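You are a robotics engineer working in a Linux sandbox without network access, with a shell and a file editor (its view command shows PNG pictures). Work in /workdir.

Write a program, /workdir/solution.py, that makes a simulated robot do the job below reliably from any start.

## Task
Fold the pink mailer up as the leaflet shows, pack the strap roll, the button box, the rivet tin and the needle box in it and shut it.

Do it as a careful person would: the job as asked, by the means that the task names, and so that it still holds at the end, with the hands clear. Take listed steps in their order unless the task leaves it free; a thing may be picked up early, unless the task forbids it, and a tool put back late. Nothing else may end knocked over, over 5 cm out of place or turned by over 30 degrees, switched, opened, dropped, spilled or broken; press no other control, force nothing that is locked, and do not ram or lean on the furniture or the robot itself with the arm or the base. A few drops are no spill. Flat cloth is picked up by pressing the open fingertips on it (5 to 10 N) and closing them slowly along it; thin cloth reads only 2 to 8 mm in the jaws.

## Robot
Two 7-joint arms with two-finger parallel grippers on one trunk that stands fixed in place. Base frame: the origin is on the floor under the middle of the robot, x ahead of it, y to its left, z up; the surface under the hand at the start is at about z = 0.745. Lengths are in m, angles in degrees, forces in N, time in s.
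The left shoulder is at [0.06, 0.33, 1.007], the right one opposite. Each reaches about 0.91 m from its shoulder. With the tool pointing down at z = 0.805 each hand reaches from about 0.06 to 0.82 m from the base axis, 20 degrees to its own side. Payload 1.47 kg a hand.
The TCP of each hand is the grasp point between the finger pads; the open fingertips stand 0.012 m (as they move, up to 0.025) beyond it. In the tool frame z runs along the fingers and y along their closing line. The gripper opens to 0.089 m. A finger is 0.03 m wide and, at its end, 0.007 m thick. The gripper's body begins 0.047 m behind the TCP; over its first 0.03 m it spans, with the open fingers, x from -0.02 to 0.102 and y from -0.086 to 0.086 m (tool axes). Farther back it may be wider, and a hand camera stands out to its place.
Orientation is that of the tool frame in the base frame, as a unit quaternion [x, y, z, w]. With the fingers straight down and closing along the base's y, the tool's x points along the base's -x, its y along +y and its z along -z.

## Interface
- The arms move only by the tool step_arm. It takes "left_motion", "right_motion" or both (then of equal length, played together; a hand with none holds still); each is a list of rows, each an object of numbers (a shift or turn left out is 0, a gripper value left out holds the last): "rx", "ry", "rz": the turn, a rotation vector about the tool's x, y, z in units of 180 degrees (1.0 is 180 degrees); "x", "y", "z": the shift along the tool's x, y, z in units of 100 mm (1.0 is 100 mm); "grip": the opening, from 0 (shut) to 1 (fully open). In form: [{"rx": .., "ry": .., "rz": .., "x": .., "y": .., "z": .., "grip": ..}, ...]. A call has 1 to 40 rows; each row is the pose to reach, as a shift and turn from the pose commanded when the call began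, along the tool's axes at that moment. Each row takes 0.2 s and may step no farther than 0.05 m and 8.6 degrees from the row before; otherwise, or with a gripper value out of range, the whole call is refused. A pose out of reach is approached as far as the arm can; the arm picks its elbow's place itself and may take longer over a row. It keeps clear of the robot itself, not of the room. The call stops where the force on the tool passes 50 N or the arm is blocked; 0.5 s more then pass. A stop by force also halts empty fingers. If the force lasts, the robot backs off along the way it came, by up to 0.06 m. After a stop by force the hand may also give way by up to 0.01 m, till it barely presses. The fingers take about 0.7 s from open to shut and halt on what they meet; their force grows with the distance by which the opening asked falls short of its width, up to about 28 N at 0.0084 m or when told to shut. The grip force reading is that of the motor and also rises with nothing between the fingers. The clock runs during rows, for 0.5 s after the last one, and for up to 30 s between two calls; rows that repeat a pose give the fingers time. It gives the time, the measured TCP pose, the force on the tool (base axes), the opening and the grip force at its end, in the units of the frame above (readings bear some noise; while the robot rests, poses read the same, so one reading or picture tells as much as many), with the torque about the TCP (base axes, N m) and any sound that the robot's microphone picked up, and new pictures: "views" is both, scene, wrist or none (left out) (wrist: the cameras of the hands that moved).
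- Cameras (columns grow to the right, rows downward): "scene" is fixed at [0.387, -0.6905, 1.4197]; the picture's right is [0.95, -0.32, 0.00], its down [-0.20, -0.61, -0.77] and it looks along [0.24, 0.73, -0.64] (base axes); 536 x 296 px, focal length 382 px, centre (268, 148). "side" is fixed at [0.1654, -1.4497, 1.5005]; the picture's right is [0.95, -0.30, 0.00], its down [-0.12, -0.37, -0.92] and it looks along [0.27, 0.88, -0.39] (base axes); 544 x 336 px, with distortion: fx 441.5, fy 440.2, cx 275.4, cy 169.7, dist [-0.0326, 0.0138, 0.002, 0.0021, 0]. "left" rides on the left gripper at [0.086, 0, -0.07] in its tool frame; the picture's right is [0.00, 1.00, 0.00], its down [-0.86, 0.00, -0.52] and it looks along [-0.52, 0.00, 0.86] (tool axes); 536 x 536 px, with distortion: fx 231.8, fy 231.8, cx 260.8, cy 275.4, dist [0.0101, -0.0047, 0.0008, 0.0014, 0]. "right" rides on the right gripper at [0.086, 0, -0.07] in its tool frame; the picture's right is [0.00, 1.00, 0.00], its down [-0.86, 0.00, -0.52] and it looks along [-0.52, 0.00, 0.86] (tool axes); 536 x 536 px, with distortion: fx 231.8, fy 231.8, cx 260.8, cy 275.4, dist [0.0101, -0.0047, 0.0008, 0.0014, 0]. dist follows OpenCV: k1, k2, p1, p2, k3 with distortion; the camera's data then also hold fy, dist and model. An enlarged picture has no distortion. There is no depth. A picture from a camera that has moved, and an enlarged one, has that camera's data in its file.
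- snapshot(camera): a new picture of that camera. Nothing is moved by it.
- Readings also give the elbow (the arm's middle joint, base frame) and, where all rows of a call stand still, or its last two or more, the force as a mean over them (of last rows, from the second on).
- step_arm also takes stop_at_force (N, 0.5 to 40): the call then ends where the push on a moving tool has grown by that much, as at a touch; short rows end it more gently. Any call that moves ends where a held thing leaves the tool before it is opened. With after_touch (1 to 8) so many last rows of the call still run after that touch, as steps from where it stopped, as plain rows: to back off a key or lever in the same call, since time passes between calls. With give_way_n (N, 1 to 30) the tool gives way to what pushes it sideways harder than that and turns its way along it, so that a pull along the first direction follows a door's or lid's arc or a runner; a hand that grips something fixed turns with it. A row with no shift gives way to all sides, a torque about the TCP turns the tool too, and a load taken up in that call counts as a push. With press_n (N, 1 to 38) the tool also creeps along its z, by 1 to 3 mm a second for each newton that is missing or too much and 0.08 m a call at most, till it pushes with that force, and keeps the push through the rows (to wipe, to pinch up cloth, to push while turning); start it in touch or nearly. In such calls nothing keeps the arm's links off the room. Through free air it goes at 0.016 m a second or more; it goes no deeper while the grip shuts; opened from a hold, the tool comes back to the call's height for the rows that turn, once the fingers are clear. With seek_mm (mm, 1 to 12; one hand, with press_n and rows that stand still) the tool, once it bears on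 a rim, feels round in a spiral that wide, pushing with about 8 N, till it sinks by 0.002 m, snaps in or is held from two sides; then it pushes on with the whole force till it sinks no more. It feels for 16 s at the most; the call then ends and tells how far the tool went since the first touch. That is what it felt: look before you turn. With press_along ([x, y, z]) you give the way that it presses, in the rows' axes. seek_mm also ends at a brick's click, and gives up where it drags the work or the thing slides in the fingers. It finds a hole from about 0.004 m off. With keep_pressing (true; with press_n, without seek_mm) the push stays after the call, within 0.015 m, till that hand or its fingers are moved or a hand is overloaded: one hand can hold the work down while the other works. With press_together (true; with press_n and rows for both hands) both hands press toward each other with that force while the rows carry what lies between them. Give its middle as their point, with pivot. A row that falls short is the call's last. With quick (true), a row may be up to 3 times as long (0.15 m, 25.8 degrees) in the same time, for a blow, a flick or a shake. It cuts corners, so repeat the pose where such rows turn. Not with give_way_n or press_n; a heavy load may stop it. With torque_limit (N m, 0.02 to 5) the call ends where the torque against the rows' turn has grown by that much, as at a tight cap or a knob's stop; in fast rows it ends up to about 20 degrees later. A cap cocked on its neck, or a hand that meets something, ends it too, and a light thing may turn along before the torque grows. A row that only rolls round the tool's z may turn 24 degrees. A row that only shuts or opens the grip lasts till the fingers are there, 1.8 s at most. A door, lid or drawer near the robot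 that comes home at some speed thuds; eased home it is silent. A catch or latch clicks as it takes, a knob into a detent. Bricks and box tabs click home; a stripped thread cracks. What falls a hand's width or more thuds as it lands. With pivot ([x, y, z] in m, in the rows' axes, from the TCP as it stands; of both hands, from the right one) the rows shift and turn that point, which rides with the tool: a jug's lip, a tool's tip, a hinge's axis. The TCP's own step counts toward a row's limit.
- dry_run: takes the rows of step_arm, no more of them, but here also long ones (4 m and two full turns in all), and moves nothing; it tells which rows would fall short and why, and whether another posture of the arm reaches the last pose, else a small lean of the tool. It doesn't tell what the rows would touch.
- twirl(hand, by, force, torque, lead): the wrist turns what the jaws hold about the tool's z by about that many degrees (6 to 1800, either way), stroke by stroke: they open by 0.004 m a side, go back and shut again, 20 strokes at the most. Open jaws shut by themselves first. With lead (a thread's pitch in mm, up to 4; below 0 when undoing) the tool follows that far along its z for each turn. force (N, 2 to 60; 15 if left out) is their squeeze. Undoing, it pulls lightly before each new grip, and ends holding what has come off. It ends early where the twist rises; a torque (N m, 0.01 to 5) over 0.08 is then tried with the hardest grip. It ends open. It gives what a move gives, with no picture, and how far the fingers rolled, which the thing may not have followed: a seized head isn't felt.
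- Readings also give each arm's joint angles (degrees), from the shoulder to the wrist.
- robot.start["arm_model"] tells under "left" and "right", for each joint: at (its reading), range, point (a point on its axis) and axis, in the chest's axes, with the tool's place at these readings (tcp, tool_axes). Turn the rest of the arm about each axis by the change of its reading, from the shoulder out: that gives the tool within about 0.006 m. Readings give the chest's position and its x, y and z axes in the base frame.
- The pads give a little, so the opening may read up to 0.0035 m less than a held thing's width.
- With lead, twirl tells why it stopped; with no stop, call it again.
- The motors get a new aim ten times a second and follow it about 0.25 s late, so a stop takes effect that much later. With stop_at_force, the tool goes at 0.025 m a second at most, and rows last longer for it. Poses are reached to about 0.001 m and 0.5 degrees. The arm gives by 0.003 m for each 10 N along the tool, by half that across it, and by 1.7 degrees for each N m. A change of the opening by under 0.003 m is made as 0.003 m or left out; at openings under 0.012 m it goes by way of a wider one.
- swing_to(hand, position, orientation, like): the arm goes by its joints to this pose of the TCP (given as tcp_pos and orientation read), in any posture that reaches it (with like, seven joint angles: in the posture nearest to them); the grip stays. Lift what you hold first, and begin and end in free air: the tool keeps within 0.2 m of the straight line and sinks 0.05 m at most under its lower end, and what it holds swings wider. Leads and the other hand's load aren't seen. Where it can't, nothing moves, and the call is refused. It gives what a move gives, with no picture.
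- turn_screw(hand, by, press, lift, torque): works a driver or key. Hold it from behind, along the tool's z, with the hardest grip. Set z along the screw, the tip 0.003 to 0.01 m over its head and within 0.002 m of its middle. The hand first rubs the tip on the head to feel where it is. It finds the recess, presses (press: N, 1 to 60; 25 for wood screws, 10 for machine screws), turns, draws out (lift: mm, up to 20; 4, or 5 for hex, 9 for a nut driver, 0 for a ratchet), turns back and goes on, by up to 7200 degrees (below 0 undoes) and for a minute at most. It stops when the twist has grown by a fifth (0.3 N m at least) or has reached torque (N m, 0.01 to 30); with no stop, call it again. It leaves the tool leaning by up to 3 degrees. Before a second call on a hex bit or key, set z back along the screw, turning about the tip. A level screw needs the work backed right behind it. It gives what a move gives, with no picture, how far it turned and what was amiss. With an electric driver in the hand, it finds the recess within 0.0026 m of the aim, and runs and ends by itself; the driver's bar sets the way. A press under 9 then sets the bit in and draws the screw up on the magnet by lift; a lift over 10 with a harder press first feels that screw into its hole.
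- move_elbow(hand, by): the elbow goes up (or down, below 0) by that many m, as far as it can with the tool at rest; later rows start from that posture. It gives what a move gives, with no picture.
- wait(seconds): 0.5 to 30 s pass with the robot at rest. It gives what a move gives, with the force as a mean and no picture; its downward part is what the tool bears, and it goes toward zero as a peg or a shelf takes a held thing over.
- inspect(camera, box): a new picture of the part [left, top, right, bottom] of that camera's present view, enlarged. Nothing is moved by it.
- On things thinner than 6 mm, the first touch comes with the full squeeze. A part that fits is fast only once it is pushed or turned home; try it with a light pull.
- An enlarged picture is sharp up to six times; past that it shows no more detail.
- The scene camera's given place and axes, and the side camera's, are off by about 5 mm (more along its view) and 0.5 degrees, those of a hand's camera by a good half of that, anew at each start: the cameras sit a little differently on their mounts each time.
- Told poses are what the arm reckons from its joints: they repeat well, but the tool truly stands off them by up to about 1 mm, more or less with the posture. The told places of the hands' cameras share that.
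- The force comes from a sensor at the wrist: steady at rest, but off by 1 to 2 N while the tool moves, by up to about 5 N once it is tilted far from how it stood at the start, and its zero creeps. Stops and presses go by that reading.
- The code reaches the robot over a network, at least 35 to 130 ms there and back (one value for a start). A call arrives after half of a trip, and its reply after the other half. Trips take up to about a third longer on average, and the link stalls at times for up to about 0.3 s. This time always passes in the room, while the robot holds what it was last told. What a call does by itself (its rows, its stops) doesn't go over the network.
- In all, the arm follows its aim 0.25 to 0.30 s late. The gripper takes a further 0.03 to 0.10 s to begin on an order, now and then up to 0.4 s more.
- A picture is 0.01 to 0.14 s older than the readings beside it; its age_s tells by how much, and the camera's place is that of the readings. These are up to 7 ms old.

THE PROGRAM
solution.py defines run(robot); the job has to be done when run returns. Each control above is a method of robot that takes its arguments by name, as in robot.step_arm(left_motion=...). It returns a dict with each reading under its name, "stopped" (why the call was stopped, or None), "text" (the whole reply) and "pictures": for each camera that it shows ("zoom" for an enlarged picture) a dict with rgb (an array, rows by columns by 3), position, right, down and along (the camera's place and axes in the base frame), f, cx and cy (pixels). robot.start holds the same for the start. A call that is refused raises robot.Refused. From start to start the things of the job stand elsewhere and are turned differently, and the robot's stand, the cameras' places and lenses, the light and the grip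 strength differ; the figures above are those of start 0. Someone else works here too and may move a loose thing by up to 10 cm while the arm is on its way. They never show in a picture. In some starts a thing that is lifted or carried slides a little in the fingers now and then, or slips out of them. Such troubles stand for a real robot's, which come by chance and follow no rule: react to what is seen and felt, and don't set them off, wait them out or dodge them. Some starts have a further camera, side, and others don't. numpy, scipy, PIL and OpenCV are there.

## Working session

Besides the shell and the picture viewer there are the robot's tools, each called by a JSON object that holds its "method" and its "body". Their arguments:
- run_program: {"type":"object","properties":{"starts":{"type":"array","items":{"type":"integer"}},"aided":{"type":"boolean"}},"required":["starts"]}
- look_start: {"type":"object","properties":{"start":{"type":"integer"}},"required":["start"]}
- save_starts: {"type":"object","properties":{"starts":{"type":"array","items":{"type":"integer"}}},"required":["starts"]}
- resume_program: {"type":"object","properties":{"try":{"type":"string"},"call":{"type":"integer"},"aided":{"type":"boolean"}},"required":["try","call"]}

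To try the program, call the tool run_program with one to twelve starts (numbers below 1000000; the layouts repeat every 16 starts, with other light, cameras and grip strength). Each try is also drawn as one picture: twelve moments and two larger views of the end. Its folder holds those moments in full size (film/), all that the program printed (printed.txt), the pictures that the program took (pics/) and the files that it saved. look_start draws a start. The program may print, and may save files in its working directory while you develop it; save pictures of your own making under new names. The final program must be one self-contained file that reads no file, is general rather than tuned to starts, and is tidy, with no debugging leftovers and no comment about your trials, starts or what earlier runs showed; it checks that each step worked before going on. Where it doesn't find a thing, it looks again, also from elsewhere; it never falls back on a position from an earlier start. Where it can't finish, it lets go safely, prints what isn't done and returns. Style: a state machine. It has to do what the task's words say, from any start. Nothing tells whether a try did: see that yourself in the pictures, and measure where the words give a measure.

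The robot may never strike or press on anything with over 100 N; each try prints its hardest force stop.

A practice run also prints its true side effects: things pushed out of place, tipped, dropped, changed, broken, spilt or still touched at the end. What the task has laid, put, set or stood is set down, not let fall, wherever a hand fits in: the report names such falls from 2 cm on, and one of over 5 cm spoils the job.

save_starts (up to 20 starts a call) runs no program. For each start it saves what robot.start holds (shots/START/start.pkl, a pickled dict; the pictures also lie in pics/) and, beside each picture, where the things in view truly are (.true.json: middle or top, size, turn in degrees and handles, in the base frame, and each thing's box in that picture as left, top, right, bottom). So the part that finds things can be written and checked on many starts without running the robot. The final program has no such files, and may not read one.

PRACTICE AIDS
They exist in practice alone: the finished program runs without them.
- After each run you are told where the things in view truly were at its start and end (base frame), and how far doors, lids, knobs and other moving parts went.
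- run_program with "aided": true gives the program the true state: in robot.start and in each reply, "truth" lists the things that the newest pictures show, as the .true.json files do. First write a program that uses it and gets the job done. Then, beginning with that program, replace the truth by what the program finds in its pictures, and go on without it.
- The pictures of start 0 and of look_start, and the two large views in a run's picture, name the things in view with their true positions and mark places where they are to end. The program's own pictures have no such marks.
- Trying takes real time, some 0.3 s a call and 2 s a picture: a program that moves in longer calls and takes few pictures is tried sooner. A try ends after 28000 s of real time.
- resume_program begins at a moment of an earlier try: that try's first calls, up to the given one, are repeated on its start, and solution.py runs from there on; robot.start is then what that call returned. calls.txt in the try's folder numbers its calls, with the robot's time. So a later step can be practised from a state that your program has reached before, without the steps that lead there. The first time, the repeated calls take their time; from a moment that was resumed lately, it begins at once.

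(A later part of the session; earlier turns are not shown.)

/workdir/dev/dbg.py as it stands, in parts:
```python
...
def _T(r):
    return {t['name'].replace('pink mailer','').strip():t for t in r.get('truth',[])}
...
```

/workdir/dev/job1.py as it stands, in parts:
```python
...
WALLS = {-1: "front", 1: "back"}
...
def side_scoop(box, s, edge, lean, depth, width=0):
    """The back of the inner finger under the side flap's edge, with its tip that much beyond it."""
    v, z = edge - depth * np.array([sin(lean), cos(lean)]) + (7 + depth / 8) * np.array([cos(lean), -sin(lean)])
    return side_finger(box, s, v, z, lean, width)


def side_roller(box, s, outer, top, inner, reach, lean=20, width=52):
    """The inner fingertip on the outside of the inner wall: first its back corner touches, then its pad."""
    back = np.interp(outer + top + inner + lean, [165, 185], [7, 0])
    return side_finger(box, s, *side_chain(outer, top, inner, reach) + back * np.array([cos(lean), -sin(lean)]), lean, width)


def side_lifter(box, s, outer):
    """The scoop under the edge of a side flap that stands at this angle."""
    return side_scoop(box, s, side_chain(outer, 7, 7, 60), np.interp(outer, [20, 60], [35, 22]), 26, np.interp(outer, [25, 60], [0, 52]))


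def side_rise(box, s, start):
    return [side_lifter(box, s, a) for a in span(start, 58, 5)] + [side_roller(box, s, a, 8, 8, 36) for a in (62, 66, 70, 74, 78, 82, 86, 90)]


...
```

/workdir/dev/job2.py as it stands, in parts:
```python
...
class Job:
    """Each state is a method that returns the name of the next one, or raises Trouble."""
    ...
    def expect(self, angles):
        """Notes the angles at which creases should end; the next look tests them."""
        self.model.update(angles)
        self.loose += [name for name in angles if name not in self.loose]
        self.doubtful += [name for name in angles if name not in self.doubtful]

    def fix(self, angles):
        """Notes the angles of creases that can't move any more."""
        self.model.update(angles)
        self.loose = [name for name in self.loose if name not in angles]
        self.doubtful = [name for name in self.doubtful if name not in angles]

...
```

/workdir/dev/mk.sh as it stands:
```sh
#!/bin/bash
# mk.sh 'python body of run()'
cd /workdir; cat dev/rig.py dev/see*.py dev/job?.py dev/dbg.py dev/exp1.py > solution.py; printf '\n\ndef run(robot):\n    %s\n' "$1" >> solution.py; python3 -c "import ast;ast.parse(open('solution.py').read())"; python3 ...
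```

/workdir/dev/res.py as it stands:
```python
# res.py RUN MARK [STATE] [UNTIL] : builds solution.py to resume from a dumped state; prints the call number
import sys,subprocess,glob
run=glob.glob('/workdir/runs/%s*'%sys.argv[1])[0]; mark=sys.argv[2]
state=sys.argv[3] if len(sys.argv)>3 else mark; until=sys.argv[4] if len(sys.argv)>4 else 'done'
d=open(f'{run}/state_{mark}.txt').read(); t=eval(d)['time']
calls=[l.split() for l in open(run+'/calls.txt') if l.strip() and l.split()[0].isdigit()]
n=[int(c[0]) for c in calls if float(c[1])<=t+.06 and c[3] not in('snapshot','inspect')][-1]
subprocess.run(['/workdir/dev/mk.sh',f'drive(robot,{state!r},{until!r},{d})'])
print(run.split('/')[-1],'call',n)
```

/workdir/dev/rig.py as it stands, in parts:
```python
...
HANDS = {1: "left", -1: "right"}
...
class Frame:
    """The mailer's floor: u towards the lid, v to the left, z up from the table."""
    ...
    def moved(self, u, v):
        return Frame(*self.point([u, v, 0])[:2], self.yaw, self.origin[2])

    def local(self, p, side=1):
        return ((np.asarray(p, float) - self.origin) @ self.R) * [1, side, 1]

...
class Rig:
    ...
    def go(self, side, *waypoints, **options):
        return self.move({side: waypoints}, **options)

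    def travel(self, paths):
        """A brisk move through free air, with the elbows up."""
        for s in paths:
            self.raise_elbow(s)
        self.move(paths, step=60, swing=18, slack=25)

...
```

```bash
cd /workdir; cat runs/071_start154*/log.txt | cut -c1-260 | sed -n '/== sides/,/== pack/p' | head -60; ls runs/071_start154*/
```

```text
== sides 247.7
252 SEEN 463.1 11.6 y0.2 b=77 f=87 lbe=93 lfe=88 lo=43 rbe=82 rfe=94 ro=44 mis 0.00 | b=72 f=88 lbe=86 lfe=89 lo=42 rfe=93 | 464 14 746 y0 t0 | L -0.5 -0.3 2.4 R 0.1 0.3 -0.4 
260 righted | b=86 f=88 lbe=86 lfe=89 lo=42 rfe=93 Z b=32 lbe=32 li=68 ri=66 | 464 14 746 y0 t0 | L -0.5 0.8 2.6 R 0.8 -0.3 -0.1 
277 rolled | f=88 lbe=86 lfe=89 lo=42 rbe=93 rfe=97 ri=10 ro=91 rt=88 | 463 15 746 y0 t0 | L -1.2 3.5 1.1 R 1.6 -6.5 8.1 
279 squeezed w 33.6 | f=88 lbe=86 lfe=89 lo=42 rbe=89 rfe=93 ri=15 ro=88 rt=92 | 463 15 747 y0 t0 | L -1.4 2.9 1.3 R 0.4 3.1 13.8 
279 TROUBLE a side wall can't be squeezed shut | f=88 lbe=86 lfe=89 lo=42 rbe=89 rfe=93 ri=15 ro=88 rt=92 | 463 15 747 y0 t0 | L -1.4 2.9 1.3 R 0.4 3.1 13.8 
== recover 279.4
307 SEEN 464.6 14.6 y0.4 b=9 f=76 lbe=78 lfe=90 lo=43 ri=30 ro=45 rt=37 mis 0.01 | lfe=89 lo=42 rfe=93 ri=4 ro=51 rt=52 | 464 13 746 y0 t0 | L 0.3 0.1 0.3 R 0.0 0.3 -0.5 
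== sides 306.6
312 SEEN 463.1 13.6 y1.0 b=-0 f=77 lbe=78 lfe=90 lo=43 ri=24 ro=47 rt=39 mis 0.01 | f=77 lbe=86 lfe=89 lo=42 rfe=93 ri=4 rt=52 | 464 13 746 y0 t0 | L 0.2 -0.1 0.1 R -0.1 0.3 -0.5 
318 SEEN 462.0 12.5 y1.6 b=-0 f=87 lbe=78 lfe=90 lo=43 ri=28 ro=49 rt=32 mis 0.01 | b=80 f=88 lbe=86 lfe=89 lo=42 rfe=93 ri=4 rt=52 | 463 13 747 y1 t0 | L 0.3 -1.5 2.7 R 0.2 0.3 -0.7 
322 TROUBLE a hand ran into something | b=80 f=88 lbe=86 lfe=89 lo=42 rfe=93 | 463 14 747 y1 t0 | L 0.2 -0.4 0.2 R 0.6 0.3 3.3 
== recover 321.7
342 SEEN 462.7 9.5 y0.6 b=4 f=76 lbe=77 lfe=88 lo=41 ri=25 ro=49 rt=35 mis 0.01 | lfe=89 lo=42 rfe=93 ri=4 ro=50 rt=52 | 463 10 746 y1 t0 | L 0.0 0.1 0.1 R -0.1 0.4 -0.4 
== sides 341.6
350 SEEN 462.0 9.5 y1.0 b=4 f=76 lbe=77 lfe=88 lo=41 ri=25 ro=49 rt=35 mis 0.01 | f=77 lbe=86 lfe=89 lo=42 rfe=93 ri=4 ro=50 rt=52 | 463 10 746 y1 t0 | L 0.5 0.3 0.0 R 0.1 0.2 -0.5 
356 SEEN 461.4 10.2 y0.9 b=3 f=87 lbe=77 lfe=88 lo=41 ri=34 ro=50 rt=24 mis 0.01 | b=79 f=88 lbe=86 lfe=89 lo=42 rfe=93 ri=4 rt=52 | 462 10 746 y1 t0 | L 0.9 -0.1 0.8 R 0.0 0.5 -0.5 
362 TROUBLE a hand ran into something | b=78 f=88 lbe=86 lfe=89 lo=42 rfe=93 | 462 10 747 y1 t0 | L 0.3 -0.3 0.5 R -1.0 -0.1 3.2 
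== recover 361.6
380 SEEN 462.1 9.3 y0.7 b=4 f=76 lbe=77 lfe=87 lo=41 ri=41 ro=51 rt=16 mis 0.01 | lfe=89 lo=42 rfe=93 ri=4 ro=50 rt=52 | 462 10 746 y1 t0 | L 0.2 0.6 0.1 R 0.3 0.4 -0.5 
== sides 379.9
388 SEEN 461.8 9.2 y1.0 b=4 f=76 lbe=77 lfe=87 lo=41 ri=41 ro=51 rt=16 mis 0.01 | f=77 lbe=86 lfe=89 lo=42 rfe=93 ri=4 ro=50 rt=52 | 462 10 746 y1 t0 | L 0.4 0.1 0.3 R 0.2 0.2 -0.7 
394 SEEN 460.1 8.6 y0.9 b=4 f=87 lbe=77 lfe=87 lo=41 ri=46 ro=52 rt=10 mis 0.01 | b=78 f=88 lbe=86 lfe=89 lo=42 rfe=93 ri=4 rt=52 | 461 9 747 y1 t0 | L 0.1 -0.5 0.8 R 0.1 0.3 -0.5 
399 TROUBLE a hand ran into something | b=78 f=88 lbe=86 lfe=89 lo=42 rfe=93 | 461 9 747 y1 t0 | L 0.5 0.5 0.7 R 0.7 1.5 0.8 
== recover 399.0
417 SEEN 462.3 7.9 y0.8 b=6 f=77 lbe=77 lfe=88 lo=41 ri=60 ro=53 rt=-6 mis 0.01 | lfe=89 lo=42 rfe=93 ri=4 ro=50 rt=51 | 462 8 746 y1 t0 | L 0.0 0.1 0.4 R 0.0 0.4 -0.2 
== sides 416.7
423 SEEN 461.5 7.9 y1.0 b=6 f=76 lbe=77 lfe=88 lo=41 ri=62 ro=53 rt=-8 mis 0.01 | f=77 lbe=86 lfe=89 lo=42 rfe=93 ri=4 ro=50 rt=51 | 462 8 746 y1 t0 | L 0.1 0.1 0.0 R 0.0 0.3 -0.5 
429 SEEN 461.2 6.5 y0.9 b=6 f=87 lbe=77 lfe=88 lo=41 ri=60 ro=53 rt=-6 mis 0.01 | b=77 f=88 lbe=86 lfe=89 lo=42 rfe=93 ri=4 rt=51 | 462 7 747 y1 t0 | L -0.6 -0.8 4.4 R 0.0 0.2 -0.3 
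441 righted | b=86 f=88 lbe=86 lfe=89 lo=42 rfe=93 ri=4 Z b=32 lbe=32 li=68 ri=84 | 461 8 746 y1 t0 | L -0.2 1.7 5.1 R 0.6 0.3 0.1 
457 rolled | f=88 lbe=86 lfe=89 lo=42 rbe=89 rfe=90 ri=55 ro=89 rt=98 | 461 7 746 y1 t0 | L -0.2 -0.3 2.7 R 0.3 1.3 0.5 
459 squeezed w 20.4 | f=88 lbe=86 lfe=89 lo=42 rbe=89 rfe=90 ri=81 ro=89 rt=85 | 461 7 746 y1 t0 | L 0.4 -2.7 2.1 R -1.5 5.5 9.3 
462 squeezed w 9.2 | f=88 lbe=86 lfe=89 lo=42 rbe=90 rfe=90 ri=108 ro=90 rt=72 | 461 8 746 y1 t0 | L 0.3 -1.0 2.7 R -0.2 1.5 3.7 
465 dragged | f=88 lbe=86 lfe=89 lo=42 rbe=90 rfe=90 ri=100 ro=90 rt=80 | 462 8 746 y1 t0 | L 2.2 1.5 0.8 R -8.8 -10.1 30.3 heard: click, click
471 pressed | f=88 lbe=86 lfe=89 lo=42 rbe=90 rfe=90 ri=87 ro=90 rt=94 | 461 8 746 y1 t0 | L 0.7 0.8 0.2 R -7.1 -5.6 26.8 
473 SEEN 461.5 7.0 y1.8 lbe=77 lfe=88 lo=41 mis 0.01 | b=88 f=88 lbe=86 lfe=89 lo=42 rfe=90 ro=90 rt=93 | 461 8 747 y1 t0 | L 0.4 0.2 -0.8 R 0.3 0.5 -0.5 
478 SEEN 460.9 9.5 y0.9 lbe=87 lfe=90 lo=42 mis 0.00 | f=88 rfe=90 ri=86 ro=90 rt=93 | 461 8 746 y1 t0 | L -0.1 0.2 -0.3 R 0.3 0.1 -0.2 
483 SEEN 460.8 9.4 y0.8 lbe=87 lfe=90 lo=42 mis 0.00 | b=88 f=88 rbe=90 rfe=90 ri=86 ro=90 rt=93 | 461 8 747 y1 t0 | L -0.3 0.2 -0.2 R 0.4 0.3 -0.5 
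500 rolled | f=88 lbe=90 lfe=90 li=53 lo=90 lt=100 rfe=90 ri=86 ro=90 rt=93 | 460 8 747 y1 t0 | L 0.0 -1.2 2.3 R 0.2 1.9 -0.3 
502 squeezed w 21.6 | f=88 lbe=90 lfe=90 li=74 lo=89 lt=90 rfe=90 ri=86 ro=90 rt=93 | 461 9 747 y0 t0 | L -1.7 -7.2 12.2 R 1.1 3.3 -0.3 
506 squeezed w 9.2 | f=88 lbe=90 lfe=90 li=108 lo=90 lt=72 rfe=90 ri=86 ro=90 rt=93 | 460 8 747 y1 t0 | L -1.3 -2.3 4.5 R 0.8 1.4 -0.1 
509 dragged | f=88 lbe=90 lfe=90 li=101 lo=90 lt=80 rfe=90 ri=86 ro=90 rt=93 | 461 7 746 y0 t0 | L -9.3 9.4 29.7 R 2.7 -1.2 -0.3 heard: click, click
515 pressed | f=88 lbe=90 lfe=90 li=86 lo=90 lt=94 rfe=90 ri=86 ro=90 rt=93 | 460 8 747 y1 t0 | L -8.3 4.9 26.9 R 1.9 -0.5 -0.4 
517 SEEN 461.8 8.9 y0.4  mis 0.01 | b=89 f=89 lfe=90 lt=93 rbe=90 rfe=90 ri=86 ro=90 rt=93 | 460 8 747 y1 t0 | L 0.7 0.1 -0.1 R 0.2 0.0 -0.1 
== pack 519.3
calls.txt
film
film.png
fit01_left.jpg
fit01_right.jpg
fit02_left.jpg
fit02_right.jpg
fit03_left.jpg
fit03_right.jpg
fit04_left.jpg
fit04_right.jpg
fit05_left.jpg
fit06_left.jpg
fit07_right.jpg
fit08_right.jpg
fit09_right.jpg
fit10_right.jpg
fit11_right.jpg
fit12_left.jpg
fit12_right.jpg
fit13_right.jpg
fit14_right.jpg
fit15_right.jpg
fit16_left.jpg
fit16_right.jpg
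fit17_left.jpg
fit18_left.jpg
fit19_left.jpg
fit19_right.jpg
fit20_left.jpg
fit21_left.jpg
fit21_right.jpg
fit22_right.jpg
fit23_right.jpg
fit24_left.jpg
fit24_right.jpg
fit25_right.jpg
fit26_left.jpg
fit26_right.jpg
fit27_right.jpg
fit28_right.jpg
fit29_left.jpg
fit29_right.jpg
fit30_right.jpg
fit31_right.jpg
fit32_left.jpg
fit32_right.jpg
fit33_right.jpg
fit34_right.jpg
fit35_left.jpg
fit35_right.jpg
fit36_right.jpg
fit37_right.jpg
fit38_left.jpg
fit38_right.jpg
fit39_left.jpg
fit40_left.jpg
fit41_left.jpg
fit41_right.jpg
fit42_right.jpg
fit43_left.jpg
fit44_right.jpg
fit45_left.jpg
fit46_left.jpg
fit46_right.jpg
fit47_right.jpg
fit48_right.jpg
fit49_left.jpg
fit49_right.jpg
fit50_left.jpg
fit51_left.jpg
fit52_left.jpg
fit52_right.jpg
fit53_left.jpg
fit53_right.jpg
fit54_left.jpg
fit54_right.jpg
fit55_left.jpg
fit55_right.jpg
log.txt
looks.pkl
pics
printed.txt
solution.py
spy.pkl
state_back_wall.txt
state_check_contents.txt
state_done.txt
state_ears.txt
state_fetch.txt
state_fetch2.txt
state_fetch3.txt
state_fetch4.txt
state_flaps.txt
state_front_wall.txt
state_pack.txt
state_pack2.txt
state_pack3.txt
state_pack4.txt
state_pack5.txt
state_place.txt
state_recover.txt
state_recover2.txt
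state_recover3.txt
state_recover4.txt
state_shut.txt
state_sides.txt
state_sides2.txt
state_sides3.txt
state_sides4.txt
state_sides5.txt
state_stow.txt
state_stow2.txt
state_stow3.txt
state_stow4.txt
state_survey.txt
state_tuck.txt
state_wings.txt
```

```bash
cd /workdir; cat > dev/exp1.py <<'EOF'


def _roll(self, s):
    rig, box = self.rig, self.box.moved(0, -1.5 * s)
    rig.travel({s: [side_scoop(box, s, [228, 80], 35, 0), side_lifter(box, s, 20)]})
    rig.go(s, *side_rise(box, s, 20))
    self.robot.snapshot(camera="scene"); self.robot.snapshot(camera=HANDS[-s])
    self.say("risen")
    bends = ((16, 12, 34), (28, 12, 28), (42, 12, 22), (56, 12, 18), (70, 14, 18), (84, 16, 18), (100, 18, 18), (104, 22, 18),
             (96, 34, 24, 18, 52), (92, 44, 32, 14, 46), (90, 54, 40, 8, 40), (90, 64, 47, 2, 32))
    self.curled[s] = rig.clicks
    for b in bends:
        rig.go(s, side_roller(box, s, 90, *b), step=2.5)
        self.robot.snapshot(camera=HANDS[s])
        self.robot.inspect(camera="scene", box=[150,60,400,240])
        self.say("bend %s" % (b,))
    raise SystemExit
Job.roll_side = _roll
EOF
python3 dev/res.py 071_start154 sides; python3 dev/seat.py 071 | head -40
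```

```text
071_start154 call 127
071_103 r out-1.4 x-0:  R 50/99 S22.4 68/94 S9.2 108/72 D 101/80(-11.4,32.3) CLICK P 87/93
071_103 l out+0.8 x-1:  R 50/100 S23.6 64/97 S9.6 110/71 D 102/78(9.3,29.7) P 88/92 CLICK P /91
071_110 l out+1.3 x-0:  R 55/96 S20.4 80/86 S9.2 109/71 D 101/80(7.0,24.5) CLICK P 87/94
071_110 r out+1.5 x-0:  R 52/99 S19.9 83/84 S9.2 108/72 D 101/80(-9.6,27.4) CLICK P 86/94 P /
071_117 r out-1.4 x+1:  R 52/99 S22.8 66/96 S9.6 108/72 D 100/80(-9.6,28.2) CLICK P 88/91
071_117 l out+1.0 x+0:  R 50/100 S23.2 66/96 S9.6 109/71 D 100/80(7.4,27.8) CLICK P 88/92 P /92
071_124 l out+1.1 x-1:  R 51/99 S23.9 66/96 S9.5 108/72 D 100/80(6.6,25.3) CLICK P 86/94
071_124 r out+2.8 x-2:  R 50/99 S22.9 73/91 S9.2 108/72 D 101/80(-8.5,24.4) CLICK P 86/94 P /93
071_127 r out+0.7 x+1:  R 51/99 S22.8 69/94 S9.5 109/71 D 101/80(-6.7,23.4) CLICK P 87/93
071_127 l out+0.5 x-1:  R 50/99 S23.1 67/95 S9.5 109/71 D 101/80(8.1,26.4) CLICK P 87/93
071_145 r out+1.1 x-2:  R 51/98 S22.4 71/92 S9.1 109/71 D 101/79(-10.5,31.1) P 88/91 CLICK
071_145 l out+0.5 x-2:  R 49/100 S22.7 68/94 S15.7 99/74 S9.1 109/71 D 102/78(11.3,30.9) P 86/94 CLICK P /93
071_153 r out-1.6 x-1:  R 49/99 S23.7 64/97 S9.6 108/72 D 101/80(-11.2,27.7) CLICK P 86/94
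071_153 l out+1.8 x+2:  R 51/99 S24.0 66/96 S9.1 109/72 D 101/80(10.0,29.4) CLICK P 86/94 P /93
071_154 r out+2.4 x-1:  R 10/88 S33.6 15/92
071_154 r out+0.5 x-1:  R 55/98 S20.4 81/85 S9.2 108/72 D 100/80(-10.1,30.3) CLICK P 87/94
071_16 l out+0.6 x+0:  R 52/99 S22.4 71/92 S9.5 108/72 D 101/80(8.1,32.1) CLICK P 86/94
071_16 r out+1.6 x+0:  R 50/99 S22.1 74/90 S9.2 109/71 D 102/78(-10.1,30.2) P 88/91 CLICK P /91
071_21 r out-1.2 x-2:  R 51/99 S23.0 68/94 S16.0 99/74 S9.6 108/72 D 101/80(-8.9,26.2) CLICK P 88/92
071_21 l out+0.4 x-1:  R 51/100 S24.0 65/97 S9.6 109/71 D 101/80(10.1,27.5) CLICK P 86/94 P /93
071_25 r out+2.3 x+0:  R 53/98 S22.8 68/94 S9.2 109/71 D 101/80(-7.5,26.2) CLICK P 86/94
071_25 l out+1.2 x+0:  R 52/100 S22.8 71/92 S9.5 107/73 D 101/80(9.6,28.2) CLICK P 86/94 P /
071_31 r out+0.3 x-1:  R 52/99 S22.3 73/91 S9.6 108/72 D 100/80(-7.4,27.0) CLICK P 89/91
071_31 l out+0.9 x-0:  R 52/99 S23.5 65/96 S9.3 108/72 D 101/80(8.0,27.7) CLICK P 86/94 P /93
```

{"method": "resume_program", "body": {"try": "071_start154", "call": 127, "aided": true}}

```text
start 154: the program ran to its end; ended at 284 s after 46 calls; force stops 0; side effects: order box front is still touched; order box right side is still touched; order box right inner is still touched; picture: runs/072_start154/film.png
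truly, at the start (base frame, m): pink mailer middle [0.395, 0.012, 0.746], turned -97.0 degrees; strap roll middle [0.51, 0.338, 0.76], turned -92.0 degrees; pink mailer inside top [0.399, 0.011, 0.748], turned -97.0 degrees; button box middle [0.421, 0.345, 0.759], turned -97.0 degrees; rivet tin middle [0.495, -0.32, 0.759], turned -92.0 degrees; needle box middle [0.406, -0.312, 0.758], turned -97.0 degrees; pink mailer left wall top middle [0.416, 0.175, 0.746], turned to 0.0 degrees (shut 90.0, open 0.0); pink mailer left inner wall middle [0.42, 0.209, 0.746], turned to 0.0 degrees (shut 90.0, open 0.0); pink mailer left outer wall middle [0.412, 0.141, 0.746], turned to 0.0 degrees (shut 90.0, open 0.0); pink mailer left back ear middle [0.501, 0.122, 0.746], turned to 0.0 degrees (shut 90.0, open 0.0); pink mailer left front ear middle [0.32, 0.145, 0.746], turned to -0.0 degrees (shut 90.0, open 0.0); trim tray middle [0.465, 0.341, 0.75], turned -95.0 degrees; pink mailer right outer wall middle [0.378, -0.117, 0.746], turned to 0.0 degrees (shut 90.0, open 0.0); pink mailer right wall top middle [0.374, -0.152, 0.746], turned to 0.0 degrees (shut 90.0, open 0.0); pink mailer right inner wall middle [0.37, -0.186, 0.746], turned to 0.0 degrees (shut 90.0, open 0.0); pink mailer left lid wing middle [0.593, 0.098, 0.746], turned to 0.0 degrees (shut 90.0, open 0.0)
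truly, at the end (base frame, m): pink mailer middle [0.463, 0.015, 0.746], turned -90.0 degrees; strap roll middle [0.51, 0.338, 0.76], turned -92.0 degrees; pink mailer inside top [0.467, 0.015, 0.748], turned -90.0 degrees; button box middle [0.421, 0.345, 0.759], turned -97.0 degrees; rivet tin middle [0.495, -0.32, 0.759], turned -92.0 degrees; needle box middle [0.406, -0.312, 0.758], turned -97.0 degrees; pink mailer right front ear middle [0.428, -0.077, 0.777], turned to 95.4 degrees (shut 90.0, open 0.0); pink mailer right wall top middle [0.463, -0.079, 0.81], turned to 86.4 degrees (shut 90.0, open 0.0); pink mailer right outer wall middle [0.463, -0.083, 0.778], turned to 90.5 degrees (shut 90.0, open 0.0); pink mailer right inner wall middle [0.463, -0.045, 0.806], turned to 10.7 degrees (shut 90.0, open 0.0); pink mailer left front ear middle [0.428, 0.11, 0.778], turned to 88.9 degrees (shut 90.0, open 0.0); pink mailer front wall middle [0.401, 0.015, 0.778], turned to 88.3 degrees (shut 90.0, open 0.0); pink mailer right back ear middle [0.501, -0.078, 0.779], turned to 93.6 degrees (shut 90.0, open 0.0); pink mailer left outer wall middle [0.463, 0.137, 0.768], turned to 42.1 degrees (shut 90.0, open 0.0); pink mailer left back ear middle [0.5, 0.112, 0.779], turned to 86.1 degrees (shut 90.0, open 0.0); pink mailer left wall top middle [0.463, 0.163, 0.791], turned to 1.2 degrees (shut 90.0, open 0.0)
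truly, parts that move: pink mailer left wall top turns from 90 (shut) to 0 (open) degrees: 0 at the start, 0 to 1.3 on the way, 1.2 at the end; pink mailer left inner wall turns from 90 (shut) to 0 (open) degrees: 0 at the start, 0 to 1.4 on the way, 1.3 at the end; pink mailer left outer wall turns from 90 (shut) to 0 (open) degrees: 0 at the start, 0 to 43 on the way, 42.1 at the end; pink mailer left back ear turns from 90 (shut) to 0 (open) degrees: 0 at the start, -8.9 to 155.4 on the way, 86.1 at the end; pink mailer left front ear turns from 90 (shut) to 0 (open) degrees: -0 at the start, -0.1 to 163.5 on the way, 88.9 at the end; pink mailer right outer wall turns from 90 (shut) to 0 (open) degrees: 0 at the start, 0 to 90.5 on the way, 90.5 at the end; pink mailer right wall top turns from 90 (shut) to 0 (open) degrees: 0 at the start, 0 to 86.4 on the way, 86.4 at the end; pink mailer right inner wall turns from 90 (shut) to 0 (open) degrees: 0 at the start, 0 to 12.4 on the way, 10.7 at the end
```

```bash
cd /workdir; cut -c1-230 runs/072_start154/log.txt; ls runs/072_start154/pics
```

```text
== sides 247.7
249 SEEN 462.7 11.8 y0.4 b=76 f=88 lbe=93 lfe=88 lo=43 rbe=81 rfe=94 ro=43 mis 0.00 | b=72 f=88 lbe=86 lfe=89 lo=42 rfe=93 | 464 14 746 y0 t0 | L -0.1 -0.5 2.0 R 0.2 0.1 -0.2 
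256 righted | b=86 f=88 lbe=86 lfe=89 lo=42 rfe=93 Z b=32 lbe=32 li=68 ri=68 | 464 14 747 y0 t0 | L 0.0 1.3 2.7 R 0.8 0.0 0.1 
263 risen | f=88 lbe=86 lfe=89 lo=42 rfe=93 ri=7 ro=90 rt=8 | 464 15 747 y0 t0 | L 0.3 1.2 2.1 R -0.1 -1.5 -0.5 
265 bend (16, 12, 34) | f=88 lbe=86 lfe=89 lo=42 rbe=90 rfe=93 ri=10 ro=90 rt=12 | 464 15 747 y0 t0 | L 0.3 1.5 1.4 R 0.5 -1.6 1.0 
266 bend (28, 12, 28) | f=88 lbe=86 lfe=89 lo=42 rbe=91 rfe=93 ri=12 ro=90 rt=17 | 464 15 746 y0 t0 | L -0.6 1.9 1.7 R 1.1 -1.8 2.4 
268 bend (42, 12, 22) | f=88 lbe=86 lfe=89 lo=42 rbe=91 rfe=93 ri=12 ro=90 rt=19 | 463 15 746 y0 t0 | L -0.4 1.7 1.4 R 0.9 -2.0 3.3 
270 bend (56, 12, 18) | f=88 lbe=86 lfe=89 lo=42 rbe=91 rfe=93 ri=12 ro=90 rt=26 | 463 15 746 y0 t0 | L -0.3 1.6 1.6 R 0.0 -2.1 3.6 
271 bend (70, 14, 18) | f=88 lbe=86 lfe=89 lo=42 rbe=91 rfe=93 ri=12 ro=90 rt=32 | 463 15 746 y0 t0 | L -0.7 1.8 1.7 R 0.7 -1.7 4.5 
273 bend (84, 16, 18) | f=88 lbe=86 lfe=89 lo=42 rbe=91 rfe=93 ri=12 ro=90 rt=37 | 463 15 747 y0 t0 | L -0.6 1.5 2.2 R 0.8 -0.9 5.3 
274 bend (100, 18, 18) | f=88 lbe=86 lfe=89 lo=42 rbe=91 rfe=93 ri=8 ro=90 rt=37 | 463 15 746 y0 t0 | L -0.4 1.9 1.4 R 0.3 -1.5 5.3 
276 bend (104, 22, 18) | f=88 lbe=86 lfe=89 lo=42 rbe=91 rfe=93 ri=8 ro=90 rt=38 | 463 15 746 y0 t0 | L -0.5 1.7 1.3 R 0.6 -1.6 5.5 
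278 bend (96, 34, 24, 18, 52) | f=88 lbe=86 lfe=89 lo=42 rbe=91 rfe=93 ri=9 ro=90 rt=46 | 463 15 746 y0 t0 | L -0.4 1.9 1.2 R 0.5 -2.2 5.0 
280 bend (92, 44, 32, 14, 46) | f=88 lbe=86 lfe=89 lo=42 rbe=92 rfe=93 ri=10 ro=90 rt=58 | 463 15 747 y0 t0 | L -0.8 2.4 1.8 R 2.1 -2.3 4.8 
282 bend (90, 54, 40, 8, 40) | f=88 lbe=86 lfe=89 lo=42 rbe=93 rfe=93 ri=10 ro=90 rt=73 | 463 15 747 y0 t0 | L -1.1 2.0 0.9 R 2.5 -2.6 4.7 
284 bend (90, 64, 47, 2, 32) | f=88 lbe=86 lfe=89 lo=42 rbe=94 rfe=95 ri=11 ro=90 rt=86 | 463 15 746 y0 t0 | L -1.3 3.2 1.3 R 2.6 -6.5 8.7 
156_right.json
156_right.png
164_scene.json
164_scene.png
165_left.json
165_left.png
167_right.json
167_right.png
168_zoom.json
168_zoom.png
170_right.json
170_right.png
171_zoom.json
171_zoom.png
173_right.json
173_right.png
174_zoom.json
174_zoom.png
176_right.json
176_right.png
177_zoom.json
177_zoom.png
179_right.json
179_right.png
180_zoom.json
180_zoom.png
182_right.json
182_right.png
183_zoom.json
183_zoom.png
185_right.json
185_right.png
186_zoom.json
186_zoom.png
188_right.json
188_right.png
189_zoom.json
189_zoom.png
192_right.json
192_right.png
193_zoom.json
193_zoom.png
195_right.json
195_right.png
196_zoom.json
196_zoom.png
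198_right.json
198_right.png
199_zoom.json
199_zoom.png
201_right.json
201_right.png
202_zoom.json
202_zoom.png
```

```bash
cd /workdir; cat dev/mont.py; python3 - <<'EOF'
import cv2,numpy as np
d='runs/072_start154/pics/'
a=[cv2.resize(cv2.imread(d+f'{n}_right.png'),(500,500)) for n in (170,179,188)]
b=[cv2.resize(cv2.imread(d+f'{n}_zoom.png'),(500,360)) for n in (171,180,189)]
cv2.imwrite('/tmp/m.png',np.vstack([np.hstack(a),np.hstack(b)]))
EOF
```

```text
import sys,cv2,numpy as np
# mont.py cols width [r] files...
a=sys.argv[1:]; c=int(a[0]); w=int(a[1]); a=a[2:]
rot=a[0]=='r'
if rot:a=a[1:]
ims=[]
for f in a:
    i=cv2.imread(f)
    if rot:i=i[::-1,::-1].copy()
    i=cv2.resize(i,(w,int(i.shape[0]*w/i.shape[1])),interpolation=cv2.INTER_CUBIC if w>i.shape[1] else cv2.INTER_AREA)
    cv2.putText(i,f.split('/')[-1][:-4],(3,14),0,.5,(0,255,255),1); ims.append(i)
rows=[]
for k in range(0,len(ims),c):
    r=ims[k:k+c]; h=max(i.shape[0] for i in r)
    o=np.zeros((h,w*c,3),np.uint8)
    for j,i in enumerate(r):o[:i.shape[0],j*w:(j+1)*w]=i
    rows.append(o)
cv2.imwrite('/tmp/m.png',np.vstack(rows))
```

View /tmp/m.png

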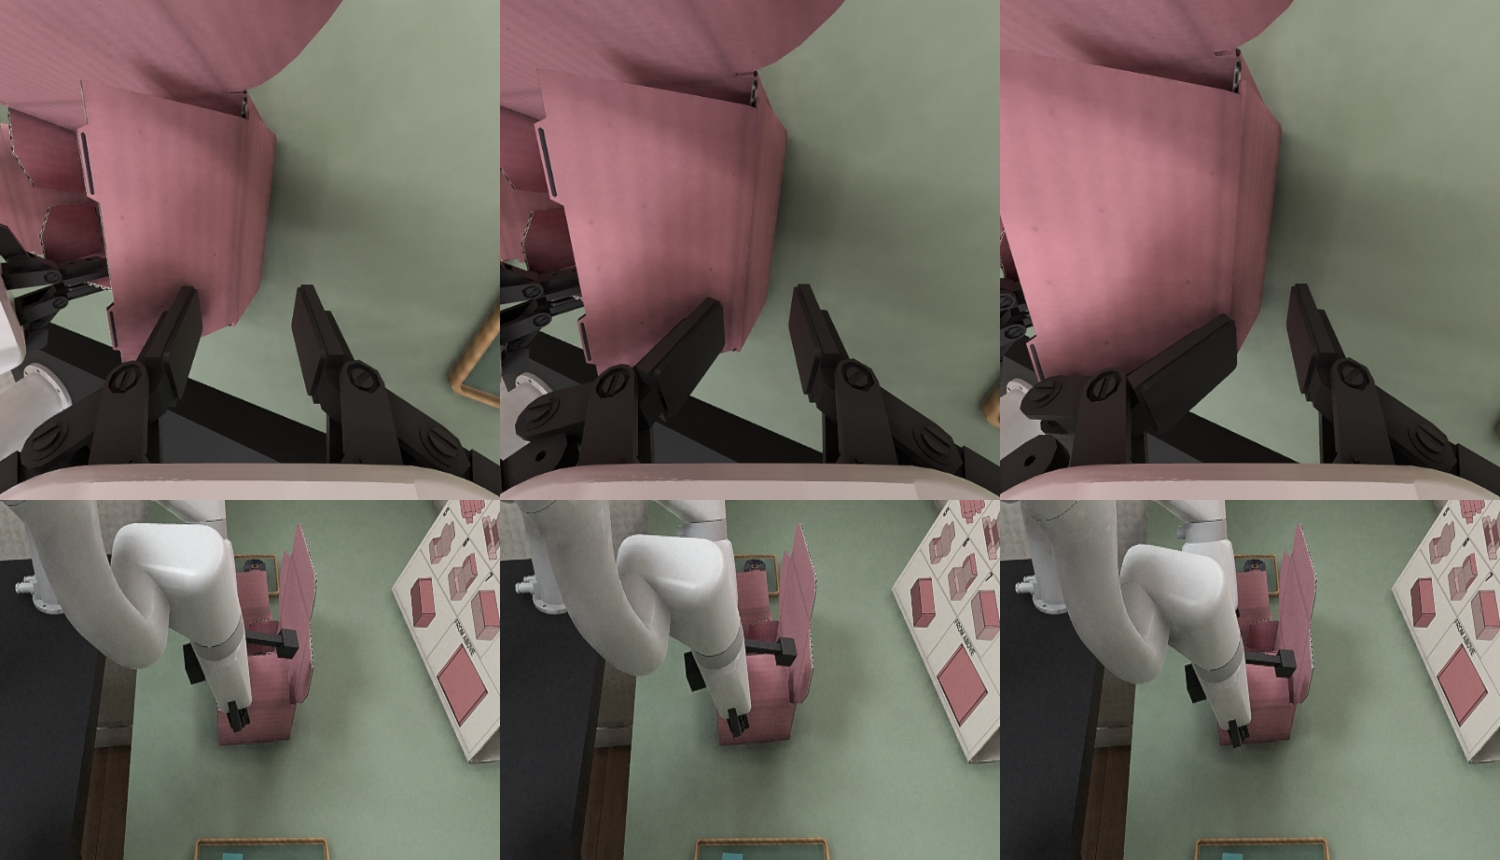

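```bash
cd /workdir; cat > dev/exp1.py <<'EOF'

OUT = {-1: 4.5, 1: -3}
def _roll(self, s):
    t = _T(self.rig.reply)['']
    true = Frame(*(1000 * np.array(t['centre'][:2])), t['yaw'] + 90)
    dv = self.box.local(true.origin)[1] + s * OUT[s]
    rig, box = self.rig, self.box.moved(0, dv - 1.5 * s)
    self.say("dv %.1f" % dv)
    rig.travel({s: [side_scoop(box, s, [228, 80], 35, 0), side_lifter(box, s, 20)]})
    rig.go(s, *side_rise(box, s, 20))
    self.say("risen")
    bends = ((16, 12, 34, 34), (28, 12, 28, 42), (42, 12, 22, 44), (56, 12, 18, 40), (70, 14, 18, 34), (84, 16, 18, 28), (100, 18, 18, 22), (104, 22, 18),
             (96, 34, 24, 18, 52), (92, 44, 32, 14, 46), (90, 54, 40, 8, 40), (90, 64, 47, 2, 32))
    self.curled[s] = rig.clicks
    self.fix({f"{HANDS[s]} {end} ear": 90 for end in WALLS.values()})
    self.expect({f"{HANDS[s]} {name}": 55 for name in ("outer", "top", "inner")})
    for b in bends:
        rig.go(s, side_roller(box, s, 90, *b), step=2.5)
        if b[0] in (28, 70, 100): self.robot.snapshot(camera=HANDS[s])
        self.say("bend %s" % (b,))
Job.roll_side = _roll
EOF
python3 dev/res.py 071_start154 sides sides pack
```

```text
071_start154 call 127
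```

{"method": "resume_program", "body": {"try": "071_start154", "call": 127, "aided": true}}

```text
start 154: the program ran to its end; ended at 349 s after 67 calls; force stops 0; side effects: none; picture: runs/073_start154/film.png
truly, at the start (base frame, m): pink mailer middle [0.395, 0.012, 0.746], turned -97.0 degrees; strap roll middle [0.51, 0.338, 0.76], turned -92.0 degrees; pink mailer inside top [0.399, 0.011, 0.748], turned -97.0 degrees; button box middle [0.421, 0.345, 0.759], turned -97.0 degrees; rivet tin middle [0.495, -0.32, 0.759], turned -92.0 degrees; needle box middle [0.406, -0.312, 0.758], turned -97.0 degrees; pink mailer left wall top middle [0.416, 0.175, 0.746], turned to 0.0 degrees (shut 90.0, open 0.0); pink mailer left inner wall middle [0.42, 0.209, 0.746], turned to 0.0 degrees (shut 90.0, open 0.0); pink mailer left outer wall middle [0.412, 0.141, 0.746], turned to 0.0 degrees (shut 90.0, open 0.0); pink mailer left back ear middle [0.501, 0.122, 0.746], turned to 0.0 degrees (shut 90.0, open 0.0); pink mailer left front ear middle [0.32, 0.145, 0.746], turned to -0.0 degrees (shut 90.0, open 0.0); trim tray middle [0.465, 0.341, 0.75], turned -95.0 degrees; pink mailer right outer wall middle [0.378, -0.117, 0.746], turned to 0.0 degrees (shut 90.0, open 0.0); pink mailer right wall top middle [0.374, -0.152, 0.746], turned to 0.0 degrees (shut 90.0, open 0.0); pink mailer right inner wall middle [0.37, -0.186, 0.746], turned to 0.0 degrees (shut 90.0, open 0.0); pink mailer left lid wing middle [0.593, 0.098, 0.746], turned to 0.0 degrees (shut 90.0, open 0.0)
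truly, at the end (base frame, m): pink mailer middle [0.463, 0.015, 0.746], turned -90.0 degrees; strap roll middle [0.51, 0.338, 0.76], turned -92.0 degrees; pink mailer inside top [0.467, 0.015, 0.748], turned -90.0 degrees; button box middle [0.421, 0.345, 0.759], turned -97.0 degrees; rivet tin middle [0.495, -0.32, 0.759], turned -92.0 degrees; needle box middle [0.406, -0.312, 0.758], turned -97.0 degrees; pink mailer right wall top middle [0.463, -0.08, 0.809], turned to 92.9 degrees (shut 90.0, open 0.0); pink mailer right front ear middle [0.429, -0.08, 0.777], turned to 89.5 degrees (shut 90.0, open 0.0); pink mailer front wall middle [0.4, 0.015, 0.778], turned to 88.9 degrees (shut 90.0, open 0.0); pink mailer right inner wall middle [0.463, -0.076, 0.778], turned to 86.4 degrees (shut 90.0, open 0.0); pink mailer right outer wall middle [0.463, -0.083, 0.778], turned to 89.6 degrees (shut 90.0, open 0.0); pink mailer left wall top middle [0.462, 0.111, 0.809], turned to 93.2 degrees (shut 90.0, open 0.0); pink mailer left lid wing middle [0.524, 0.126, 0.87], turned to 0.1 degrees (shut 90.0, open 0.0); pink mailer right lid wing middle [0.525, -0.095, 0.87], turned to 1.4 degrees (shut 90.0, open 0.0); pink mailer lid middle [0.525, 0.016, 0.869], turned to 0.5 degrees (shut 90.0, open 0.0); pink mailer left front ear middle [0.427, 0.11, 0.777], turned to 89.5 degrees (shut 90.0, open 0.0)
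truly, parts that move: pink mailer left wall top turns from 90 (shut) to 0 (open) degrees: 0 at the start, 0 to 99.3 on the way, 93.2 at the end; pink mailer left inner wall turns from 90 (shut) to 0 (open) degrees: 0 at the start, 0 to 108.2 on the way, 86.4 at the end; pink mailer left outer wall turns from 90 (shut) to 0 (open) degrees: 0 at the start, 0 to 90.4 on the way, 89.6 at the end; pink mailer left back ear turns from 90 (shut) to 0 (open) degrees: 0 at the start, 0 to 90.1 on the way, 90.1 at the end; pink mailer left front ear turns from 90 (shut) to 0 (open) degrees: -0 at the start, -0 to 90.1 on the way, 89.5 at the end; pink mailer right outer wall turns from 90 (shut) to 0 (open) degrees: 0 at the start, 0 to 90.5 on the way, 89.6 at the end; pink mailer right wall top turns from 90 (shut) to 0 (open) degrees: 0 at the start, 0 to 98 on the way, 92.9 at the end; pink mailer right inner wall turns from 90 (shut) to 0 (open) degrees: 0 at the start, 0 to 108.9 on the way, 86.4 at the end
```

```bash
cd /workdir; cut -c1-230 runs/073_start154/log.txt | sed -E 's/\b(lbe|lfe|f|b)=[0-9-]+ //g'; ls runs/073_start154/pics | grep png
```

```text
== sides 247.7
249 SEEN 463.1 11.5 y0.3 lo=43 rbe=82 rfe=95 ro=44 mis 0.00 | lo=42 rfe=93 ro=43 | 464 14 746 y0 t0 | L -0.1 -0.5 2.0 R 0.2 0.1 -0.2 
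256 righted | lo=42 rfe=93 Z li=68 ri=68 | 464 14 747 y0 t0 | L 0.5 0.7 1.9 R 0.7 0.3 0.1 
258 dv -1.0 | lo=42 rfe=93 | 463 15 746 y0 t0 | L -0.6 0.5 3.1 R 0.0 0.2 -0.2 
263 risen | lo=42 rbe=90 rfe=93 ri=6 ro=90 rt=7 | 464 15 747 y0 t0 | L -0.1 0.7 1.8 R 0.0 -1.0 -0.5 
265 bend (16, 12, 34, 34) | lo=42 rbe=90 rfe=93 ri=9 ro=90 rt=11 | 463 15 746 y0 t0 | L -0.9 2.4 2.5 R 0.4 -1.5 1.7 
267 bend (28, 12, 28, 42) | lo=42 rbe=91 rfe=93 ri=12 ro=90 rt=20 | 463 15 746 y0 t0 | L -0.7 2.5 1.4 R 0.0 -2.0 2.7 
268 bend (42, 12, 22, 44) | lo=42 rbe=91 rfe=93 ri=12 ro=90 rt=34 | 463 15 746 y0 t0 | L -0.9 2.4 1.2 R 0.1 -1.5 3.6 
269 bend (56, 12, 18, 40) | lo=42 rbe=91 rfe=93 ri=12 ro=90 rt=46 | 463 15 747 y0 t0 | L -0.6 2.5 1.2 R 0.9 -0.3 4.2 
270 bend (70, 14, 18, 34) | lo=42 rbe=92 rfe=93 ri=15 ro=90 rt=60 | 463 15 746 y0 t0 | L -0.4 2.0 1.1 R 0.8 -0.7 4.2 
272 bend (84, 16, 18, 28) | lo=42 rbe=92 rfe=93 ri=17 ro=90 rt=74 | 464 15 747 y0 t0 | L -0.4 1.4 1.4 R 1.0 0.3 4.5 
273 bend (100, 18, 18, 22) | lo=42 rbe=92 rfe=93 ri=28 ro=90 rt=82 | 464 14 746 y0 t0 | L -0.3 0.8 0.8 R 0.8 -0.2 5.4 
274 bend (104, 22, 18) | lo=42 rbe=91 rfe=93 ri=30 ro=90 rt=88 | 464 14 747 y0 t0 | L -1.1 1.0 2.8 R 0.6 0.7 5.3 
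275 bend (96, 34, 24, 18, 52) | lo=42 rbe=91 rfe=93 ri=33 ro=90 rt=91 | 464 14 746 y0 t0 | L -0.3 0.2 0.4 R 0.3 0.5 3.8 
277 bend (92, 44, 32, 14, 46) | lo=42 rbe=89 rfe=92 ri=37 ro=89 rt=96 | 464 14 747 y0 t0 | L -0.6 0.8 1.3 R 0.1 1.2 2.7 
278 bend (90, 54, 40, 8, 40) | lo=42 rbe=89 rfe=91 ri=44 ro=89 rt=98 | 463 14 746 y0 t0 | L -0.8 -0.6 2.4 R -0.6 1.6 1.6 
280 bend (90, 64, 47, 2, 32) | lo=42 rbe=89 rfe=90 ri=56 ro=89 rt=98 | 464 14 746 y0 t0 | L -0.2 -1.9 1.4 R 0.1 1.7 0.7 
282 squeezed w 20.4 | lo=42 rbe=89 rfe=90 ri=80 ro=89 rt=86 | 464 14 746 y1 t0 | L 0.4 -3.5 0.4 R -1.8 7.4 8.3 
285 squeezed w 9.2 | lo=42 rbe=90 rfe=90 ri=109 ro=90 rt=71 | 464 14 747 y0 t0 | L 0.7 -1.8 0.9 R -0.4 3.9 1.8 
288 dragged | lo=42 rbe=90 rfe=90 ri=100 ro=90 rt=80 | 465 15 746 y1 t0 | L 2.9 1.0 0.3 R -9.3 -9.0 27.4 heard: click, click
295 pressed | lo=42 rbe=90 rfe=90 ri=86 ro=90 rt=94 | 464 15 746 y0 t0 | L 1.5 1.3 0.3 R -8.7 -6.3 27.0 
296 SEEN 464.4 12.8 y1.3 lo=43 mis 0.01 | lo=42 rfe=90 ro=90 rt=93 | 463 14 746 y0 t0 | L -0.4 1.3 2.7 R 0.2 0.1 -0.4 
302 SEEN 463.9 15.8 y0.4 lo=43 mis 0.00 | rfe=90 ri=86 ro=90 rt=93 | 463 14 746 y0 t0 | L 0.2 0.3 0.2 R 0.3 0.2 -0.1 
306 SEEN 464.1 16.6 y0.6 lo=43 mis 0.00 | rbe=90 rfe=90 ri=86 ro=90 rt=93 | 463 15 747 y0 t0 | L 0.3 0.4 0.0 R 0.0 0.2 2.2 
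308 dv -4.6 | rbe=90 rfe=90 ri=86 ro=90 rt=93 | 464 15 747 y0 t0 | L 0.5 0.0 -0.2 R 0.1 -0.4 2.5 
313 risen | li=9 lo=90 lt=11 rfe=90 ri=86 ro=90 rt=93 | 464 15 747 y0 t0 | L 0.4 2.0 -0.3 R -0.1 -0.2 3.4 
315 bend (16, 12, 34, 34) | li=13 lo=90 lt=18 rfe=90 ri=86 ro=90 rt=93 | 464 15 747 y0 t0 | L 0.6 1.5 1.5 R 0.4 -0.6 2.9 
317 bend (28, 12, 28, 42) | li=13 lo=90 lt=31 rfe=90 ri=86 ro=90 rt=93 | 464 14 747 y0 t0 | L 0.1 0.5 2.7 R 0.3 -0.3 3.3 
319 bend (42, 12, 22, 44) | li=13 lo=90 lt=43 rfe=90 ri=86 ro=90 rt=93 | 464 14 747 y0 t0 | L 0.8 0.7 3.5 R 0.0 -0.4 3.3 
320 bend (56, 12, 18, 40) | li=12 lo=90 lt=55 rfe=90 ri=86 ro=90 rt=93 | 464 14 747 y0 t0 | L 0.9 -0.3 3.7 R 0.0 -0.6 3.8 
321 bend (70, 14, 18, 34) | li=12 lo=90 lt=69 rfe=90 ri=86 ro=90 rt=93 | 464 15 747 y0 t0 | L 0.1 0.7 3.3 R 0.2 -0.2 3.5 
322 bend (84, 16, 18, 28) | li=11 lo=90 lt=81 rfe=90 ri=86 ro=90 rt=93 | 464 15 747 y0 t0 | L 1.0 0.3 2.9 R -0.5 -0.7 3.8 
323 bend (100, 18, 18, 22) | li=10 lo=90 lt=97 rbe=90 rfe=90 ri=86 ro=90 rt=93 | 464 15 747 y0 t0 | L 0.8 -0.6 2.6 R -0.1 -0.6 3.8 
324 bend (104, 22, 18) | li=13 lo=90 lt=99 rbe=90 rfe=90 ri=86 ro=90 rt=93 | 464 15 746 y0 t0 | L -0.3 0.0 4.9 R 0.0 -0.6 3.3 
326 bend (96, 34, 24, 18, 52) | li=17 lo=90 lt=99 rbe=90 rfe=90 ri=86 ro=90 rt=93 | 464 15 747 y0 t0 | L 0.8 -0.1 5.1 R -0.3 -0.6 3.9 
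327 bend (92, 44, 32, 14, 46) | li=26 lo=90 lt=99 rbe=90 rfe=90 ri=86 ro=90 rt=93 | 463 15 747 y0 t0 | L 0.4 0.1 3.2 R -0.1 -0.3 3.6 
328 bend (90, 54, 40, 8, 40) | li=36 lo=90 lt=99 rbe=90 rfe=90 ri=86 ro=90 rt=93 | 463 15 747 y0 t0 | L 0.7 -1.1 2.2 R -0.4 -0.4 3.2 
330 bend (90, 64, 47, 2, 32) | li=50 lo=90 lt=99 rbe=90 rfe=90 ri=86 ro=90 rt=93 | 463 15 746 y0 t0 | L 0.5 4.2 4.7 R -0.7 -0.6 2.8 
332 squeezed w 22.0 | li=74 lo=89 lt=90 rbe=90 rfe=90 ri=86 ro=90 rt=93 | 464 15 747 y0 t0 | L -1.4 -6.9 12.5 R 0.9 1.9 2.0 
335 squeezed w 9.6 | li=108 lo=90 lt=72 rbe=90 rfe=90 ri=86 ro=90 rt=93 | 464 15 747 y0 t0 | L -1.1 -0.7 5.3 R 1.1 1.8 1.2 
338 dragged | li=100 lo=90 lt=80 rbe=90 rfe=90 ri=86 ro=90 rt=93 | 464 15 746 y0 t0 | L -9.9 9.8 31.1 R 2.9 -0.4 1.5 heard: click, click
345 pressed | li=86 lo=90 lt=94 rfe=90 ri=86 ro=90 rt=93 | 463 15 746 y0 t0 | L -8.4 6.4 28.2 R 1.3 0.1 2.7 
346 SEEN 465.0 17.0 y1.3  mis 0.01 | lt=93 rbe=90 rfe=90 ri=86 ro=90 rt=93 | 463 15 747 y0 t0 | L 0.0 0.6 0.4 R 0.0 -0.8 4.1 
157_right.png
167_right.png
171_right.png
174_right.png
189_right.png
190_left.png
193_left.png
197_left.png
204_left.png
208_left.png
211_left.png
226_left.png
227_right.png
```

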